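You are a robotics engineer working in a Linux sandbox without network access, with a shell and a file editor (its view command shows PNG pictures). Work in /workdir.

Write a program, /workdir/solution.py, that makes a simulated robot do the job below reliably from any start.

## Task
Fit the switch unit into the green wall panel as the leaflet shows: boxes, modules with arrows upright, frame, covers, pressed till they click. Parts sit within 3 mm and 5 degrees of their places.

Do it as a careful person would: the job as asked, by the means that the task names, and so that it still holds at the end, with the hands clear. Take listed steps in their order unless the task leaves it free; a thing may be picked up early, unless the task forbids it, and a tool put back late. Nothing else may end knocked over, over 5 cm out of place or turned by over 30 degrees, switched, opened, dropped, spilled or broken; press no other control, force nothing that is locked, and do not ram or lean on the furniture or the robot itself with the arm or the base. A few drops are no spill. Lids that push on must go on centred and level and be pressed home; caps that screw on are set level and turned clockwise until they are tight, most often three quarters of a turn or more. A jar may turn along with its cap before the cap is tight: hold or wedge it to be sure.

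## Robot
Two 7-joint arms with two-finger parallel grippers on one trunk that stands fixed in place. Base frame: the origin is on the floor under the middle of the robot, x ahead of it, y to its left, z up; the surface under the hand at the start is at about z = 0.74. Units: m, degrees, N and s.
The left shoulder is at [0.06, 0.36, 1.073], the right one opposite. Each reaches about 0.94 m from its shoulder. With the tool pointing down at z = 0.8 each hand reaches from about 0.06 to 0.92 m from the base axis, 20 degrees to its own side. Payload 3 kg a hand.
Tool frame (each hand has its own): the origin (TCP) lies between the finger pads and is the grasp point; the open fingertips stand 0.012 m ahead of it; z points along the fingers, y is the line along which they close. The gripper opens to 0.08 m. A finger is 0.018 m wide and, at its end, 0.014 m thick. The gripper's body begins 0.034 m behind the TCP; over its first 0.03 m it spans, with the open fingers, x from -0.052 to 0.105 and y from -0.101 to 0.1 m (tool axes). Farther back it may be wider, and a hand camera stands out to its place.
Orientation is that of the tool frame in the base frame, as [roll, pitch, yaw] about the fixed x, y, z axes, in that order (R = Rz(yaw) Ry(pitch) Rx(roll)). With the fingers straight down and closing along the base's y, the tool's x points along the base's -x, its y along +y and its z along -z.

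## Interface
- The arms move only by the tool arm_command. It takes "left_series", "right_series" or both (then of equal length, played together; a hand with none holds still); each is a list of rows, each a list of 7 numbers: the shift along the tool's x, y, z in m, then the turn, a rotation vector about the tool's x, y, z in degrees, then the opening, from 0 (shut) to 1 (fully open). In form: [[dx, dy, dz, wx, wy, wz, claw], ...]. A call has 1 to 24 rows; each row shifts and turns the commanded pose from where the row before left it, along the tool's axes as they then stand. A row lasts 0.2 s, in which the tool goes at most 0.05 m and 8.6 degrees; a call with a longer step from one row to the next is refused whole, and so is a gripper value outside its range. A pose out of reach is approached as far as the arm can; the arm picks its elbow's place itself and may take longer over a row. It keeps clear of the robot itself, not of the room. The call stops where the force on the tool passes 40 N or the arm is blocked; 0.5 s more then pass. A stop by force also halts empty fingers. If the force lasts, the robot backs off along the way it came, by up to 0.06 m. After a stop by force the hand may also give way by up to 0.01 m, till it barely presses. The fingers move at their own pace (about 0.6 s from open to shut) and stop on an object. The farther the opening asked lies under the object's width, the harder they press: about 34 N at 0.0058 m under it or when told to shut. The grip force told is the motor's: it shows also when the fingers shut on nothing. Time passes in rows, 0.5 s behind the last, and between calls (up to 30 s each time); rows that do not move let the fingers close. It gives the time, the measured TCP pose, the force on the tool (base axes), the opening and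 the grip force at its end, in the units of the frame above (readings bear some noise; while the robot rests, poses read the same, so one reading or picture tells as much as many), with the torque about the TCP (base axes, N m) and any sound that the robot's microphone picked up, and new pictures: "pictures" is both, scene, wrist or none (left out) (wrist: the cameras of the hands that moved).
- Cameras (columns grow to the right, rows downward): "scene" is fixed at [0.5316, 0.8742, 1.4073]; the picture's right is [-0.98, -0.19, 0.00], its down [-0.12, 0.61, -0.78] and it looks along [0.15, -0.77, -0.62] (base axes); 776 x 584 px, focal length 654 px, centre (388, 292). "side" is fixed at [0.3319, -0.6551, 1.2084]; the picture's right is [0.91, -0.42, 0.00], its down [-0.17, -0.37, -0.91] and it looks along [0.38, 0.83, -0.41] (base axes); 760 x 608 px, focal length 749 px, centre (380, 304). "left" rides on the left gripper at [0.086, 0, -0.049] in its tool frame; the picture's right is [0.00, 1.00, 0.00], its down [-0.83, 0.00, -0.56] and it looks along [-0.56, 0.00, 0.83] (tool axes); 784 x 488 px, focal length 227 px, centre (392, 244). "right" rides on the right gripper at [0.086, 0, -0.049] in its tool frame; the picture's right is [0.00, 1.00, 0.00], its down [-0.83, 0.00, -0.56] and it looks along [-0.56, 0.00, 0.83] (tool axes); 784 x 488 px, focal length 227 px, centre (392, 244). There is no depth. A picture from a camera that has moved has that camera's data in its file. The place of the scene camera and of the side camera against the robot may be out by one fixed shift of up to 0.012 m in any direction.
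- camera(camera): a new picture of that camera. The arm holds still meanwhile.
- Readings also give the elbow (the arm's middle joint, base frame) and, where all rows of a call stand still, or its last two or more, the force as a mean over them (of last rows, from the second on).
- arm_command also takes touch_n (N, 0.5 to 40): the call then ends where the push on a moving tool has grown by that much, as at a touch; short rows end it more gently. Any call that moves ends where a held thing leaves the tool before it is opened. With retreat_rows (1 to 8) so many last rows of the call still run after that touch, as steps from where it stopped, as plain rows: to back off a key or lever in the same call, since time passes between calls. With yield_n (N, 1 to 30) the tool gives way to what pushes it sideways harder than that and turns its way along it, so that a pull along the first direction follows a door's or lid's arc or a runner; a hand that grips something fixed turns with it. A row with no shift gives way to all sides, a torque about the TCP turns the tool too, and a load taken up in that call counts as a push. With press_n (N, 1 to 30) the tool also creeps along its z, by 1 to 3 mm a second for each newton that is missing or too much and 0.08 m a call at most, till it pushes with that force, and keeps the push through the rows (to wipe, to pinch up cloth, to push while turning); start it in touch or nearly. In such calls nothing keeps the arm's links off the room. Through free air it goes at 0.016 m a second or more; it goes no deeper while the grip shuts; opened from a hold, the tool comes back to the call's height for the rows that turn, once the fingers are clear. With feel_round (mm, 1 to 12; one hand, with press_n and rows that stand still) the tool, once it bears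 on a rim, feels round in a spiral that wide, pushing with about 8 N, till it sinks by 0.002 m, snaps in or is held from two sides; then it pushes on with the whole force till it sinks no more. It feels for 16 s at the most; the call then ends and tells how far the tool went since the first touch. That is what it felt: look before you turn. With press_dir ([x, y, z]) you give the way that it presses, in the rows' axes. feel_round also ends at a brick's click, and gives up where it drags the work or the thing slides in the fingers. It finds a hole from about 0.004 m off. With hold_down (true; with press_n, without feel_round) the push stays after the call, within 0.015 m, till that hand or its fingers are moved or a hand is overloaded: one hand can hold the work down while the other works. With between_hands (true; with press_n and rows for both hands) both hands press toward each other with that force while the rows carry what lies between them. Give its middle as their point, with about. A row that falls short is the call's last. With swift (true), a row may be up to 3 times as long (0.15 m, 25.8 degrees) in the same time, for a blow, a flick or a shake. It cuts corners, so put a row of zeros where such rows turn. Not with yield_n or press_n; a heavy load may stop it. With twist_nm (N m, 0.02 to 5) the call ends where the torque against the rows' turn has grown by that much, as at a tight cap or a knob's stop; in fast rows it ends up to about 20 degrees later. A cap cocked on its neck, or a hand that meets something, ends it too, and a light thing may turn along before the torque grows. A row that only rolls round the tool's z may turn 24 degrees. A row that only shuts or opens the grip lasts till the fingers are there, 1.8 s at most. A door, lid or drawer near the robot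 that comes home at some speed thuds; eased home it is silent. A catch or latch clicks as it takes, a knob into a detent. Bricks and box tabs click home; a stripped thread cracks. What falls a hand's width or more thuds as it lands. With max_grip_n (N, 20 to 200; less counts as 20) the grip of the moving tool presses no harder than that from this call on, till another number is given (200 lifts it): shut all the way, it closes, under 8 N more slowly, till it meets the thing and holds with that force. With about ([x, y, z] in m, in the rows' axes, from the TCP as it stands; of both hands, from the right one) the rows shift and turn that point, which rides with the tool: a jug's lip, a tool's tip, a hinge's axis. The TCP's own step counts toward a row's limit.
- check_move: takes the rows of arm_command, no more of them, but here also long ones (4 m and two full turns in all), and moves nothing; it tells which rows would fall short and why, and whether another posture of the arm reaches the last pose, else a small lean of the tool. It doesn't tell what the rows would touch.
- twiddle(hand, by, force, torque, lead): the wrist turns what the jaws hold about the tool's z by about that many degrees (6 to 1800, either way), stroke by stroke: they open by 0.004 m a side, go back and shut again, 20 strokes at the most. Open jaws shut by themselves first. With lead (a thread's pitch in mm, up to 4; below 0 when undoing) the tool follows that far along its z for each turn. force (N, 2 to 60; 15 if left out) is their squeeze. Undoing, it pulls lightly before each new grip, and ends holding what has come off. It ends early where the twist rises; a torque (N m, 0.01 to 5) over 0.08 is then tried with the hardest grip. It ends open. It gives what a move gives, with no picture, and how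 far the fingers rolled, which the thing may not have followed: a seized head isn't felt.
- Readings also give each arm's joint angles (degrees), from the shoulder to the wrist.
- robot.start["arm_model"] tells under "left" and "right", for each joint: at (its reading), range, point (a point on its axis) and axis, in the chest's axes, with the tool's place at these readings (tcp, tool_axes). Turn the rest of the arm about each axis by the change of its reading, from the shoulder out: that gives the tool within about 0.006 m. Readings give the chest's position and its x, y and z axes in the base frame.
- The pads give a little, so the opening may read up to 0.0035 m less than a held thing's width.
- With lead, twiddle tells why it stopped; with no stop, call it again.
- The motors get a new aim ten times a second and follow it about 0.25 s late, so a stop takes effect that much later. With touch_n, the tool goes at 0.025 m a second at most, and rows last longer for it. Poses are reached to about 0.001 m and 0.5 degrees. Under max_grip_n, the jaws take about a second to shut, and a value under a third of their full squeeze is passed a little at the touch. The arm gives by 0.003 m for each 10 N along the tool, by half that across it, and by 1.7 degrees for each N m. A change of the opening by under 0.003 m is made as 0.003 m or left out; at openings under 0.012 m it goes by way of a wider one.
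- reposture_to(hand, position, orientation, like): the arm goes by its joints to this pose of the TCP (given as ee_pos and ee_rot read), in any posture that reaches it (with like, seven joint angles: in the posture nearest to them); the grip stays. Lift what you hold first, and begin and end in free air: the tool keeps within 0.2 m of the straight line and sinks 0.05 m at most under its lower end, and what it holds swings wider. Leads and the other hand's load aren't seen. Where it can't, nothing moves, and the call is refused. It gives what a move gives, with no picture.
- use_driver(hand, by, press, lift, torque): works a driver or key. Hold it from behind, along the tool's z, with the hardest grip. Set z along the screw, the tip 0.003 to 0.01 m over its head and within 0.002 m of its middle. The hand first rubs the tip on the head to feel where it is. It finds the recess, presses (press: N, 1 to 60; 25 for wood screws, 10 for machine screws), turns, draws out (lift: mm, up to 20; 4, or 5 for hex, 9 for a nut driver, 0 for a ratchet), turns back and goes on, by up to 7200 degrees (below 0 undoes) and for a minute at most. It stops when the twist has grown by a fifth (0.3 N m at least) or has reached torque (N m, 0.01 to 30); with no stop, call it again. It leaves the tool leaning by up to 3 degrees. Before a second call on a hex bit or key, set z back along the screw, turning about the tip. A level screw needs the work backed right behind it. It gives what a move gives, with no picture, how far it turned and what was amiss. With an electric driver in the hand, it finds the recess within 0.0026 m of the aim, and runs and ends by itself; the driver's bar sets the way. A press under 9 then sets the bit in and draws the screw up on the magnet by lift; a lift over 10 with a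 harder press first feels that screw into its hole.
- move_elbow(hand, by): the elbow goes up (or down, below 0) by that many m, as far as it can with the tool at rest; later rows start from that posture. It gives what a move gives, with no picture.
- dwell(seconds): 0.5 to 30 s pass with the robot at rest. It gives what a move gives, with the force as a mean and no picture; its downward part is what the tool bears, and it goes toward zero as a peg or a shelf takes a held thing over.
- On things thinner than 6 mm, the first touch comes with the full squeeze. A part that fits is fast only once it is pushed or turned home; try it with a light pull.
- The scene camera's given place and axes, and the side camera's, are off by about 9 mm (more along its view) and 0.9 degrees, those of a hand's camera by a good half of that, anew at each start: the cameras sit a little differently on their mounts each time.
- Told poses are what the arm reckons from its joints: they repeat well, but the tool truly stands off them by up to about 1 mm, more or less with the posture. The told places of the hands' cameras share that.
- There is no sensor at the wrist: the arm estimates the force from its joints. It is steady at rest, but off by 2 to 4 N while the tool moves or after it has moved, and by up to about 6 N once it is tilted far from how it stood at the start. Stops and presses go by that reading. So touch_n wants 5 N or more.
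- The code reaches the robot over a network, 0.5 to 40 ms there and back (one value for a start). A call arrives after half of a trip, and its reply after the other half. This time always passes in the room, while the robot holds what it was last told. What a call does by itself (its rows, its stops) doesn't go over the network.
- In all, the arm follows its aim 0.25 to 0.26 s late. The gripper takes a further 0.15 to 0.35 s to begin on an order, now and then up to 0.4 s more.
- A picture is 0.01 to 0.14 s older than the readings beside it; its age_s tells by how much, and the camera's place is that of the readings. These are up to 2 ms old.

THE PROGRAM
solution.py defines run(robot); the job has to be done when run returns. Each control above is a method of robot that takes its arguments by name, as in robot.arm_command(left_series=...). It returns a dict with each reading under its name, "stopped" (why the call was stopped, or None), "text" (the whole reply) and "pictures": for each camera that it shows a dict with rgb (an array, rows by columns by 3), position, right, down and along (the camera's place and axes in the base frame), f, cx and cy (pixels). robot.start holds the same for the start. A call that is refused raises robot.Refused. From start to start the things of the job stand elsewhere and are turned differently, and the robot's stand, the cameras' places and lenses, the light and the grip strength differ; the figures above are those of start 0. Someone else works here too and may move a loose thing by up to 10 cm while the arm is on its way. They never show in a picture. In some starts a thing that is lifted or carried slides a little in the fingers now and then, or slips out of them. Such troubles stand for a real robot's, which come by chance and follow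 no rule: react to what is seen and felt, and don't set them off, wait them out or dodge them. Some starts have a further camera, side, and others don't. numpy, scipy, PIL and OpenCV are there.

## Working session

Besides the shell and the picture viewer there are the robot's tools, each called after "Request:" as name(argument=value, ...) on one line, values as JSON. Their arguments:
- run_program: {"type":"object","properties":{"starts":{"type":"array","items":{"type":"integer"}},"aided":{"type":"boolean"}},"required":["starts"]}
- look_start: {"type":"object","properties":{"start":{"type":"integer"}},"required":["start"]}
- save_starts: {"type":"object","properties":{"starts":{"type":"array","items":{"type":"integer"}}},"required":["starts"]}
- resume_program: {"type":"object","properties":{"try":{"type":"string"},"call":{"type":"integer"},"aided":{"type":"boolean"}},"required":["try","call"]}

Start 0 reads:
time: 0.0
left_ee_pos: [0.5168, 0.2321, 1.0611]
left_ee_rot: [-180.0, 0.0, -180.0]
left_force: [0.0, 0.0, 0.0]
left_moment: [0.0, 0.0, 0.0]
left_opening: 0.08
left_grip_force: 0.1
left_joint angles: [9.0, -11.9, 6.3, 133.4, 1.5, 58.4, 14.4]
left_elbow: [0.0741, 0.3489, 1.3989]
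right_ee_pos: [0.5725, -0.1402, 1.0573]
right_ee_rot: [-179.9, 0.0, -180.0]
right_force: [0.0, 0.0, 0.0]
right_moment: [0.0, 0.0, 0.0]
right_opening: 0.08
right_grip_force: 0.1
right_joint angles: [18.7, 2.5, 4.6, 117.6, -0.4, 60.0, 23.4]
right_elbow: [0.149, -0.3231, 1.3852]
chest position: [0.0, 0.0, 1.073]
chest axes: [[1.0, -0.0002, 0.0], [0.0002, 1.0, 0.0], [0.0, 0.0, 1.0]]
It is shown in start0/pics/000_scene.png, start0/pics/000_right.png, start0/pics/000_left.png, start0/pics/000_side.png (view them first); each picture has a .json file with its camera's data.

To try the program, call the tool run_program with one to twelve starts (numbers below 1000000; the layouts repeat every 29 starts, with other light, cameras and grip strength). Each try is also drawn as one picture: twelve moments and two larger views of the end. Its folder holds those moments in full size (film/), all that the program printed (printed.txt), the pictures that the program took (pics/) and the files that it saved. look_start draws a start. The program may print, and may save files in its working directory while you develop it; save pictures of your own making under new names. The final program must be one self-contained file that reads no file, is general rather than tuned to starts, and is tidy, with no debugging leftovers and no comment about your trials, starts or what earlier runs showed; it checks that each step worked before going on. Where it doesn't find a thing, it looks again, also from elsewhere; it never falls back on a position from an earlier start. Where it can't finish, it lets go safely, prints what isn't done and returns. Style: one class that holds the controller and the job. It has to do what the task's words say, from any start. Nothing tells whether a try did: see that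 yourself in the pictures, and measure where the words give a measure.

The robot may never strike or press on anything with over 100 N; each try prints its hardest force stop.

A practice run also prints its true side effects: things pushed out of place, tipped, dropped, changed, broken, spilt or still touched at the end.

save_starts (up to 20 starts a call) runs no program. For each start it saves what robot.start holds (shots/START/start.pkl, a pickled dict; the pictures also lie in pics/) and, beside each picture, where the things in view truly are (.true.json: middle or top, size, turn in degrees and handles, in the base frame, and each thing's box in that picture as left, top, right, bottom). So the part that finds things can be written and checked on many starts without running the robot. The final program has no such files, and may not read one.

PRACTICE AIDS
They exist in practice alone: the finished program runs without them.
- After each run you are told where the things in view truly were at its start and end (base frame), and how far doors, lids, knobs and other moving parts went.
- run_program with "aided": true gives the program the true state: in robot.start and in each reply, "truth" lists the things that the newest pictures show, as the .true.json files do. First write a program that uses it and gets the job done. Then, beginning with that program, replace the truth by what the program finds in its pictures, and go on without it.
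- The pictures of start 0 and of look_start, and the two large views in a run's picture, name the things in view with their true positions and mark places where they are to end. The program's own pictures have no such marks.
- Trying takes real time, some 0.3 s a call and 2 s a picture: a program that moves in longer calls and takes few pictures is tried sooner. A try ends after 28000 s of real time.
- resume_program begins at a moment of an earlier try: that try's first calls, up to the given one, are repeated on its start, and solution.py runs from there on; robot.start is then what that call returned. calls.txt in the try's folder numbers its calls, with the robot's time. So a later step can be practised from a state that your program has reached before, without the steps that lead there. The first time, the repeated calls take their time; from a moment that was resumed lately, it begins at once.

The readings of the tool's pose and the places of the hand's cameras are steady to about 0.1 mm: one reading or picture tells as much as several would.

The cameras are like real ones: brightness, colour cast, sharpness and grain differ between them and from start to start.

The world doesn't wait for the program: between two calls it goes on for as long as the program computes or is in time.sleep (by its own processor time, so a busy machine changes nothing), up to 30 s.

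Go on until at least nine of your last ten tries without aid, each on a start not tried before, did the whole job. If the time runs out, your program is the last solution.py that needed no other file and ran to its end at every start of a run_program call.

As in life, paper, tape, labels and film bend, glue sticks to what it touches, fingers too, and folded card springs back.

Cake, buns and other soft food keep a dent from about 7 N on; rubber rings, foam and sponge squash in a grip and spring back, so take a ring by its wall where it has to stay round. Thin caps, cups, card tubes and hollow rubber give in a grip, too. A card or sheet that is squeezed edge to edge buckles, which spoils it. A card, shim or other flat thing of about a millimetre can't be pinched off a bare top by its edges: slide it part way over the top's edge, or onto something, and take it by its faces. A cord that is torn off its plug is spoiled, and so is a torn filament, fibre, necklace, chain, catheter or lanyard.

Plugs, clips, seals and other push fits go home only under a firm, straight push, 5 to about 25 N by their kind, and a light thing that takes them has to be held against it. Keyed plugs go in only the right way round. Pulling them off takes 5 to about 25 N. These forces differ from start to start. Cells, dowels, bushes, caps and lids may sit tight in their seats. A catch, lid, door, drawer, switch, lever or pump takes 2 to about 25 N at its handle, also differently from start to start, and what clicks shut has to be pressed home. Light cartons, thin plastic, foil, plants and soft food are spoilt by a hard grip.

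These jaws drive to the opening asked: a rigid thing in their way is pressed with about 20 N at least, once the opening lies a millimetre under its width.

```bash
cd /workdir; ls -laR . | head -50; for f in start0/pics/*.json; do echo $f; cat $f; echo; done; nproc; free -g; python3 -V
```

```text
.:
total 16
drwxr-xr-x  4 agent agent 4096 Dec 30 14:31 .
drwxr-xr-x 22 root  root  4096 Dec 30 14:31 ..
drwxr-xr-x  2 agent agent 4096 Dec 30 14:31 pics
drwxr-xr-x  3 agent agent 4096 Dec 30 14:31 start0

./pics:
total 8
drwxr-xr-x 2 agent agent 4096 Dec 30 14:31 .
drwxr-xr-x 4 agent agent 4096 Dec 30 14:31 ..

./start0:
total 12
drwxr-xr-x 3 agent agent 4096 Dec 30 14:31 .
drwxr-xr-x 4 agent agent 4096 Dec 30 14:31 ..
drwxr-xr-x 2 agent agent 4096 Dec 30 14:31 pics

./start0/pics:
total 2432
drwxr-xr-x 2 agent agent   4096 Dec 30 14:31 .
drwxr-xr-x 3 agent agent   4096 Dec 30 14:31 ..
-rw-r--r-- 1 agent agent    196 Jan  1  1970 000_left.json
-rw-r--r-- 1 agent agent 545990 Jan  1  1970 000_left.png
-rw-r--r-- 1 agent agent    194 Jan  1  1970 000_right.json
-rw-r--r-- 1 agent agent 541158 Jan  1  1970 000_right.png
-rw-r--r-- 1 agent agent    199 Jan  1  1970 000_scene.json
-rw-r--r-- 1 agent agent 730031 Jan  1  1970 000_scene.png
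-rw-r--r-- 1 agent agent    199 Jan  1  1970 000_side.json
-rw-r--r-- 1 agent agent 635082 Jan  1  1970 000_side.png
start0/pics/000_left.json
{"position": [0.4306, 0.2324, 1.1108], "right": [-0.0003, 1.0, 0.0013], "down": [0.8267, -0.0006, 0.5626], "along": [0.5626, 0.0013, -0.8267], "f": 227.2, "cx": 392.0, "cy": 244.0, "age_s": 0.044}
start0/pics/000_right.json
{"position": [0.4868, -0.1412, 1.1056], "right": [-0.0013, 1.0, -0.0009], "down": [0.8266, 0.0016, 0.5628], "along": [0.5628, 0.0, -0.8266], "f": 227.2, "cx": 392.0, "cy": 244.0, "age_s": 0.045}
start0/pics/000_scene.json
{"position": [0.5316, 0.8742, 1.4073], "right": [-0.9821, -0.1883, 0.0], "down": [-0.1168, 0.6094, -0.7842], "along": [0.1477, -0.7702, -0.6205], "f": 653.8, "cx": 388.0, "cy": 292.0, "age_s": 0.032}
start0/pics/000_side.json
{"position": [0.3319, -0.6551, 1.2084], "right": [0.9086, -0.4176, 0.0], "down": [-0.1716, -0.3734, -0.9117], "along": [0.3807, 0.8284, -0.4109], "f": 748.9, "cx": 380.0, "cy": 304.0, "age_s": 0.018}
2
               total        used        free      shared  buff/cache   available
Mem:               3           0           3           0           0           3
Swap:              0           0           0
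Python 3.13.15
```

View /workdir/start0/pics/000_scene.png

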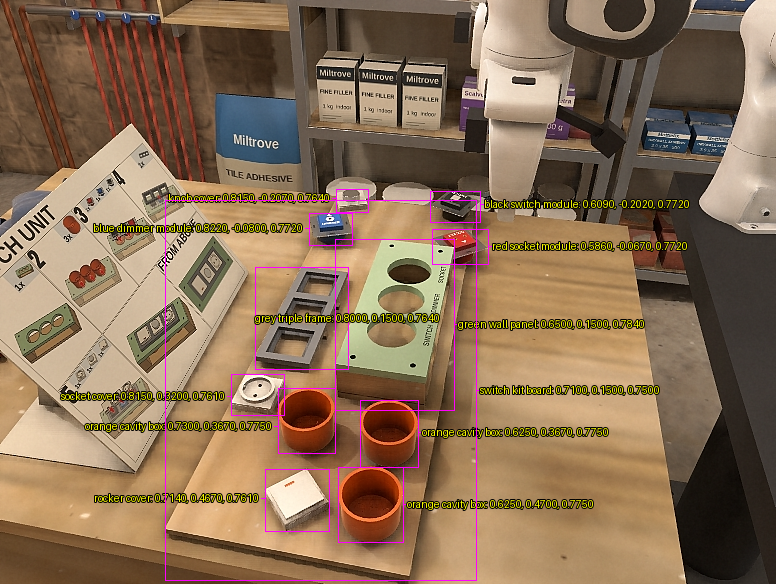

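View /workdir/start0/pics/000_right.png

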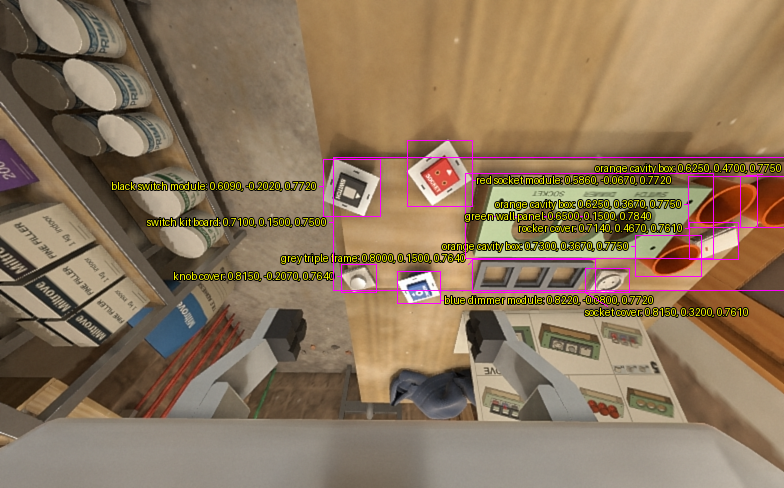

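View /workdir/start0/pics/000_left.png

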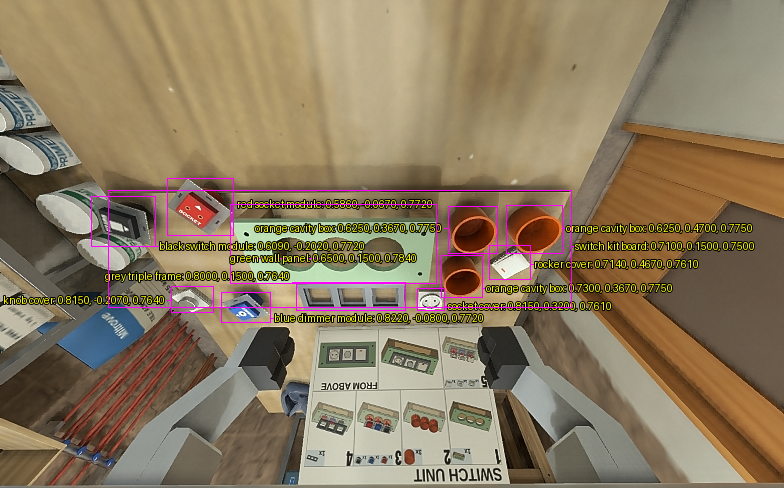

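View /workdir/start0/pics/000_side.png

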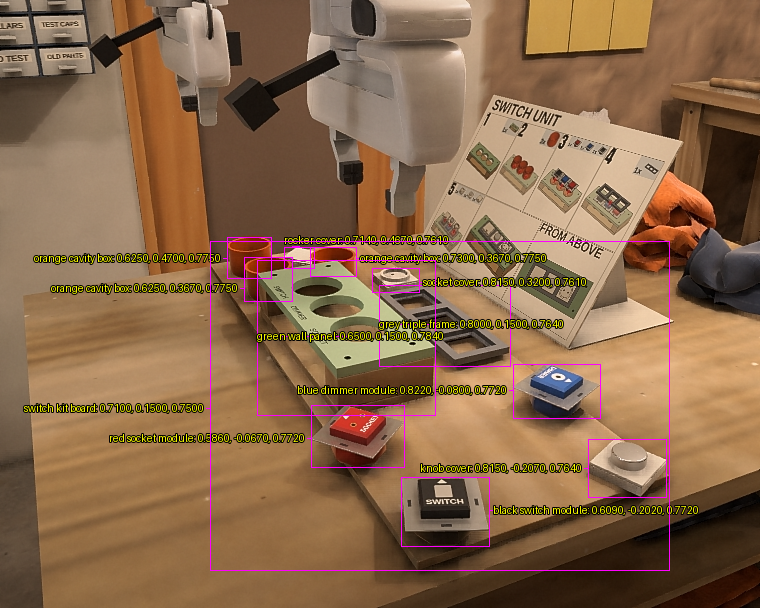

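Request:
save_starts(starts=[0,1,2,3,4,5,6,7,8,9,10,11,12,13,14,15,16,17,18,19])

```text
shots/0: start.pkl, pics/000_scene.true.json, pics/000_right.true.json, pics/000_left.true.json, pics/000_side.true.json
shots/1: start.pkl, pics/000_scene.true.json, pics/000_right.true.json, pics/000_left.true.json, pics/000_side.true.json
shots/2: start.pkl, pics/000_scene.true.json, pics/000_right.true.json, pics/000_left.true.json, pics/000_side.true.json
shots/3: start.pkl, pics/000_scene.true.json, pics/000_right.true.json, pics/000_left.true.json, pics/000_side.true.json
shots/4: start.pkl, pics/000_scene.true.json, pics/000_right.true.json, pics/000_left.true.json, pics/000_side.true.json
shots/5: start.pkl, pics/000_scene.true.json, pics/000_right.true.json, pics/000_left.true.json, pics/000_side.true.json
shots/6: start.pkl, pics/000_scene.true.json, pics/000_right.true.json, pics/000_left.true.json, pics/000_side.true.json
shots/7: start.pkl, pics/000_scene.true.json, pics/000_right.true.json, pics/000_left.true.json, pics/000_side.true.json
shots/8: start.pkl, pics/000_scene.true.json, pics/000_right.true.json, pics/000_left.true.json, pics/000_side.true.json
shots/9: start.pkl, pics/000_scene.true.json, pics/000_right.true.json, pics/000_left.true.json, pics/000_side.true.json
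shots/10: start.pkl, pics/000_scene.true.json, pics/000_right.true.json, pics/000_left.true.json, pics/000_side.true.json
shots/11: start.pkl, pics/000_scene.true.json, pics/000_right.true.json, pics/000_left.true.json, pics/000_side.true.json
shots/12: start.pkl, pics/000_scene.true.json, pics/000_right.true.json, pics/000_left.true.json, pics/000_side.true.json
shots/13: start.pkl, pics/000_scene.true.json, pics/000_right.true.json, pics/000_left.true.json, pics/000_side.true.json
shots/14: start.pkl, pics/000_scene.true.json, pics/000_right.true.json, pics/000_left.true.json, pics/000_side.true.json
shots/15: start.pkl, pics/000_scene.true.json, pics/000_right.true.json, pics/000_left.true.json, pics/000_side.true.json
shots/16: start.pkl, pics/000_scene.true.json, pics/000_right.true.json, pics/000_left.true.json, pics/000_side.true.json
shots/17: start.pkl, pics/000_scene.true.json, pics/000_right.true.json, pics/000_left.true.json, pics/000_side.true.json
shots/18: start.pkl, pics/000_scene.true.json, pics/000_right.true.json, pics/000_left.true.json, pics/000_side.true.json
shots/19: start.pkl, pics/000_scene.true.json, pics/000_right.true.json, pics/000_left.true.json, pics/000_side.true.json
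```

Request:
save_starts(starts=[20,21,22,23,24,25,26,27,28,29,30,31,32,33,34,35,36,37,38,39])

```text
shots/20: start.pkl, pics/000_scene.true.json, pics/000_right.true.json, pics/000_left.true.json, pics/000_side.true.json
shots/21: start.pkl, pics/000_scene.true.json, pics/000_right.true.json, pics/000_left.true.json, pics/000_side.true.json
shots/22: start.pkl, pics/000_scene.true.json, pics/000_right.true.json, pics/000_left.true.json, pics/000_side.true.json
shots/23: start.pkl, pics/000_scene.true.json, pics/000_right.true.json, pics/000_left.true.json, pics/000_side.true.json
shots/24: start.pkl, pics/000_scene.true.json, pics/000_right.true.json, pics/000_left.true.json, pics/000_side.true.json
shots/25: start.pkl, pics/000_scene.true.json, pics/000_right.true.json, pics/000_left.true.json, pics/000_side.true.json
shots/26: start.pkl, pics/000_scene.true.json, pics/000_right.true.json, pics/000_left.true.json, pics/000_side.true.json
shots/27: start.pkl, pics/000_scene.true.json, pics/000_right.true.json, pics/000_left.true.json, pics/000_side.true.json
shots/28: start.pkl, pics/000_scene.true.json, pics/000_right.true.json, pics/000_left.true.json, pics/000_side.true.json
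shots/29: start.pkl, pics/000_scene.true.json, pics/000_right.true.json, pics/000_left.true.json, pics/000_side.true.json
shots/30: start.pkl, pics/000_scene.true.json, pics/000_right.true.json, pics/000_left.true.json, pics/000_side.true.json
shots/31: start.pkl, pics/000_scene.true.json, pics/000_right.true.json, pics/000_left.true.json, pics/000_side.true.json
shots/32: start.pkl, pics/000_scene.true.json, pics/000_right.true.json, pics/000_left.true.json, pics/000_side.true.json
shots/33: start.pkl, pics/000_scene.true.json, pics/000_right.true.json, pics/000_left.true.json, pics/000_side.true.json
shots/34: start.pkl, pics/000_scene.true.json, pics/000_right.true.json, pics/000_left.true.json, pics/000_side.true.json
shots/35: start.pkl, pics/000_scene.true.json, pics/000_right.true.json, pics/000_left.true.json, pics/000_side.true.json
shots/36: start.pkl, pics/000_scene.true.json, pics/000_right.true.json, pics/000_left.true.json, pics/000_side.true.json
shots/37: start.pkl, pics/000_scene.true.json, pics/000_right.true.json, pics/000_left.true.json, pics/000_side.true.json
shots/38: start.pkl, pics/000_scene.true.json, pics/000_right.true.json, pics/000_left.true.json, pics/000_side.true.json
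shots/39: start.pkl, pics/000_scene.true.json, pics/000_right.true.json, pics/000_left.true.json, pics/000_side.true.json
```

```bash
cd /workdir; ls -R shots/0; cat shots/0/pics/000_scene.true.json; python3 -c "
import pickle
s=pickle.load(open('shots/0/start.pkl','rb'))
for k,v in s.items():
    if k=='pictures':
        for c,p in v.items(): print(c,{a:(b if a!='rgb' else b.shape) for a,b in p.items()})
    else: print(k,repr(v))
"
```

```text
shots/0:
pics
start.pkl

shots/0/pics:
000_left.json
000_left.png
000_left.true.json
000_right.json
000_right.png
000_right.true.json
000_scene.json
000_scene.png
000_scene.true.json
000_side.json
000_side.png
000_side.true.json
{"time_s": 0.0, "things": [{"name": "grey triple frame", "centre": [0.8, 0.15, 0.764], "size": [0.222, 0.08, 0.009], "yaw": -90.0, "tilt": 0, "foot_top_z": [0.76, 0.769], "box": [255, 267, 348, 369]}, {"name": "orange cavity box", "centre": [0.625, 0.367, 0.775], "size": [0.071, 0.071, 0.047], "yaw": -90.0, "tilt": 0, "foot_top_z": [0.752, 0.799], "box": [360, 400, 418, 467]}, {"name": "orange cavity box", "centre": [0.625, 0.47, 0.775], "size": [0.071, 0.071, 0.047], "yaw": -90.0, "tilt": 0, "foot_top_z": [0.752, 0.799], "box": [338, 467, 403, 542]}, {"name": "orange cavity box", "centre": [0.73, 0.367, 0.775], "size": [0.071, 0.071, 0.047], "yaw": -90.0, "tilt": 0, "foot_top_z": [0.752, 0.799], "box": [278, 388, 335, 453]}, {"name": "black switch module", "centre": [0.609, -0.202, 0.772], "size": [0.07, 0.07, 0.04], "yaw": -23.0, "tilt": 0, "foot_top_z": [0.752, 0.792], "box": [430, 191, 480, 222]}, {"name": "rocker cover", "centre": [0.714, 0.467, 0.761], "size": [0.055, 0.055, 0.018], "yaw": 44.0, "tilt": 0, "foot_top_z": [0.752, 0.769], "box": [265, 469, 329, 531]}, {"name": "blue dimmer module",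 "centre": [0.822, -0.08, 0.772], "size": [0.07, 0.07, 0.04], "yaw": -157.0, "tilt": 0, "foot_top_z": [0.752, 0.792], "box": [309, 213, 352, 245]}, {"name": "knob cover", "centre": [0.815, -0.207, 0.764], "size": [0.055, 0.055, 0.024], "yaw": 23.0, "tilt": 0, "foot_top_z": [0.752, 0.776], "box": [336, 189, 368, 212]}, {"name": "red socket module", "centre": [0.586, -0.067, 0.772], "size": [0.07, 0.07, 0.04], "yaw": 38.0, "tilt": 0, "foot_top_z": [0.752, 0.792], "box": [432, 229, 488, 264]}, {"name": "socket cover", "centre": [0.815, 0.32, 0.761], "size": [0.055, 0.055, 0.019], "yaw": -90.0, "tilt": 0, "foot_top_z": [0.752, 0.771], "box": [231, 374, 284, 415]}, {"name": "green wall panel", "centre": [0.65, 0.15, 0.784], "size": [0.3, 0.12, 0.064], "yaw": -90.0, "tilt": 0, "foot_top_z": [0.752, 0.816], "box": [335, 239, 454, 410]}, {"name": "switch kit board", "centre": [0.71, 0.15, 0.75], "size": [0.76, 0.28, 0.02], "yaw": -90.0, "tilt": 0, "foot_top_z": [0.74, 0.76], "box": [165, 200, 476, 580]}]}stopped None
text 'time: 0.0\nleft_ee_pos: [0.5168, 0.2321, 1.0611]\nleft_ee_rot: [-180.0, 0.0, -180.0]\nleft_force: [0.0, 0.0, 0.0]\nleft_moment: [0.0, 0.0, 0.0]\nleft_opening: 0.08\nleft_grip_force: 0.1\nleft_joint angles: [9.0, -11.9, 6.3, 133.4, 1.5, 58.4, 14.4]\nleft_elbow: [0.0741, 0.3489, 1.3989]\nright_ee_pos: [0.5725, -0.1402, 1.0573]\nright_ee_rot: [-179.9, 0.0, -180.0]\nright_force: [0.0, 0.0, 0.0]\nright_moment: [0.0, 0.0, 0.0]\nright_opening: 0.08\nright_grip_force: 0.1\nright_joint angles: [18.7, 2.5, 4.6, 117.6, -0.4, 60.0, 23.4]\nright_elbow: [0.149, -0.3231, 1.3852]\nchest position: [0.0, 0.0, 1.073]\nchest axes: [[1.0, -0.0002, 0.0], [0.0002, 1.0, 0.0], [0.0, 0.0, 1.0]]'
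time 0.0
left_ee_pos [0.5168, 0.2321, 1.0611]
left_ee_rot [-180.0, 0.0, -180.0]
left_force [0.0, 0.0, 0.0]
left_moment [0.0, 0.0, 0.0]
left_opening 0.08
left_grip_force 0.1
left_joint angles [9.0, -11.9, 6.3, 133.4, 1.5, 58.4, 14.4]
left_elbow [0.0741, 0.3489, 1.3989]
right_ee_pos [0.5725, -0.1402, 1.0573]
right_ee_rot [-179.9, 0.0, -180.0]
right_force [0.0, 0.0, 0.0]
right_moment [0.0, 0.0, 0.0]
right_opening 0.08
right_grip_force 0.1
right_joint angles [18.7, 2.5, 4.6, 117.6, -0.4, 60.0, 23.4]
right_elbow [0.149, -0.3231, 1.3852]
chest position [0.0, 0.0, 1.073]
chest axes [[1.0, -0.0002, 0.0], [0.0002, 1.0, 0.0], [0.0, 0.0, 1.0]]
scene {'position': array([0.5316, 0.8742, 1.4073]), 'right': array([-0.9821, -0.1883,  0.    ]), 'down': array([-0.1168,  0.6094, -0.7842]), 'along': array([ 0.1477, -0.7702, -0.6205]), 'f': 653.8, 'cx': 388.0, 'cy': 292.0, 'age_s': 0.032, 'rgb': (584, 776, 3)}
right {'position': array([ 0.4868, -0.1412,  1.1056]), 'right': array([-1.3e-03,  1.0e+00, -9.0e-04]), 'down': array([0.8266, 0.0016, 0.5628]), 'along': array([ 0.5628,  0.    , -0.8266]), 'f': 227.2, 'cx': 392.0, 'cy': 244.0, 'age_s': 0.045, 'rgb': (488, 784, 3)}
left {'position': array([0.4306, 0.2324, 1.1108]), 'right': array([-3.0e-04,  1.0e+00,  1.3e-03]), 'down': array([ 8.267e-01, -6.000e-04,  5.626e-01]), 'along': array([ 0.5626,  0.0013, -0.8267]), 'f': 227.2, 'cx': 392.0, 'cy': 244.0, 'age_s': 0.044, 'rgb': (488, 784, 3)}
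side {'position': array([ 0.3319, -0.6551,  1.2084]), 'right': array([ 0.9086, -0.4176,  0.    ]), 'down': array([-0.1716, -0.3734, -0.9117]), 'along': array([ 0.3807,  0.8284, -0.4109]), 'f': 748.9, 'cx': 380.0, 'cy': 304.0, 'age_s': 0.018, 'rgb': (608, 760, 3)}
arm_model {'left': {'at': [9.02, -11.9, 6.35, 133.43, 1.54, 58.42, 14.44], 'range': [[-164.0, 164.0], [-99.0, 99.0], [-164.0, 164.0], [6.0, 174.0], [-164.0, 164.0], [-33.0, 179.0], [-209.0, 119.0]], 'point': [[0.06, 0.36, 0.0], [0.06, 0.36, 0.0], [-0.0044, 0.3702, 0.3092], [0.0734, 0.3486, 0.3261], [0.4315, 0.2543, 0.1952], [0.4315, 0.2543, 0.1952], [0.5167, 0.2323, 0.0882]], 'axis': [[0.0, 0.0, -1.0], [0.1567, 0.9876, 0.0], [0.2037, -0.0323, -0.9785], [0.2626, 0.9646, 0.0228], [-0.825, 0.2122, 0.5238], [0.249, 0.9685, -0.0001], [0.0002, 0.0001, 1.0]], 'slides': [False, False, False, False, False, False, False], 'tcp': [0.5167, 0.2323, -0.0118], 'tool_axes': [[-1.0, -0.0003, 0.0002], [-0.0003, 1.0, -0.0001], [-0.0002, -0.0001, -1.0]]}, 'right': {'at': [18.7, 2.49, 4.62, 117.55, -0.36, 60.02, 23.43], 'range': [[-164.0, 164.0], [-99.0, 99.0], [-164.0, 164.0], [6.0, 174.0], [-164.0, 164.0], [-33.0, 179.0], [-209.0, 119.0]], 'point': [[0.06, -0.36, 0.0], [0.06, -0.36, 0.0], [0.073, -0.3556, 0.3157], [0.1487, -0.323, 0.3121], [0.4918, -0.1747, 0.1913], [0.4918, -0.1747, 0.1913], [0.5725, -0.1398, 0.0842]], 'axis': [[0.0, 0.0, 1.0], [-0.3206, 0.9472, 0.0], [0.0412, 0.014, 0.9991], [-0.3957, 0.9184, 0.0035], [0.7943, 0.3442, -0.5006], [-0.3986, 0.9171, -0.002], [-0.0001, -0.0022, -1.0]], 'slides': [False, False, False, False, False, False, False], 'tcp': [0.5724, -0.1401, -0.0158], 'tool_axes': [[-1.0, -0.0011, 0.0001], [-0.0011, 1.0, -0.0022], [-0.0001, -0.0022, -1.0]]}}
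```

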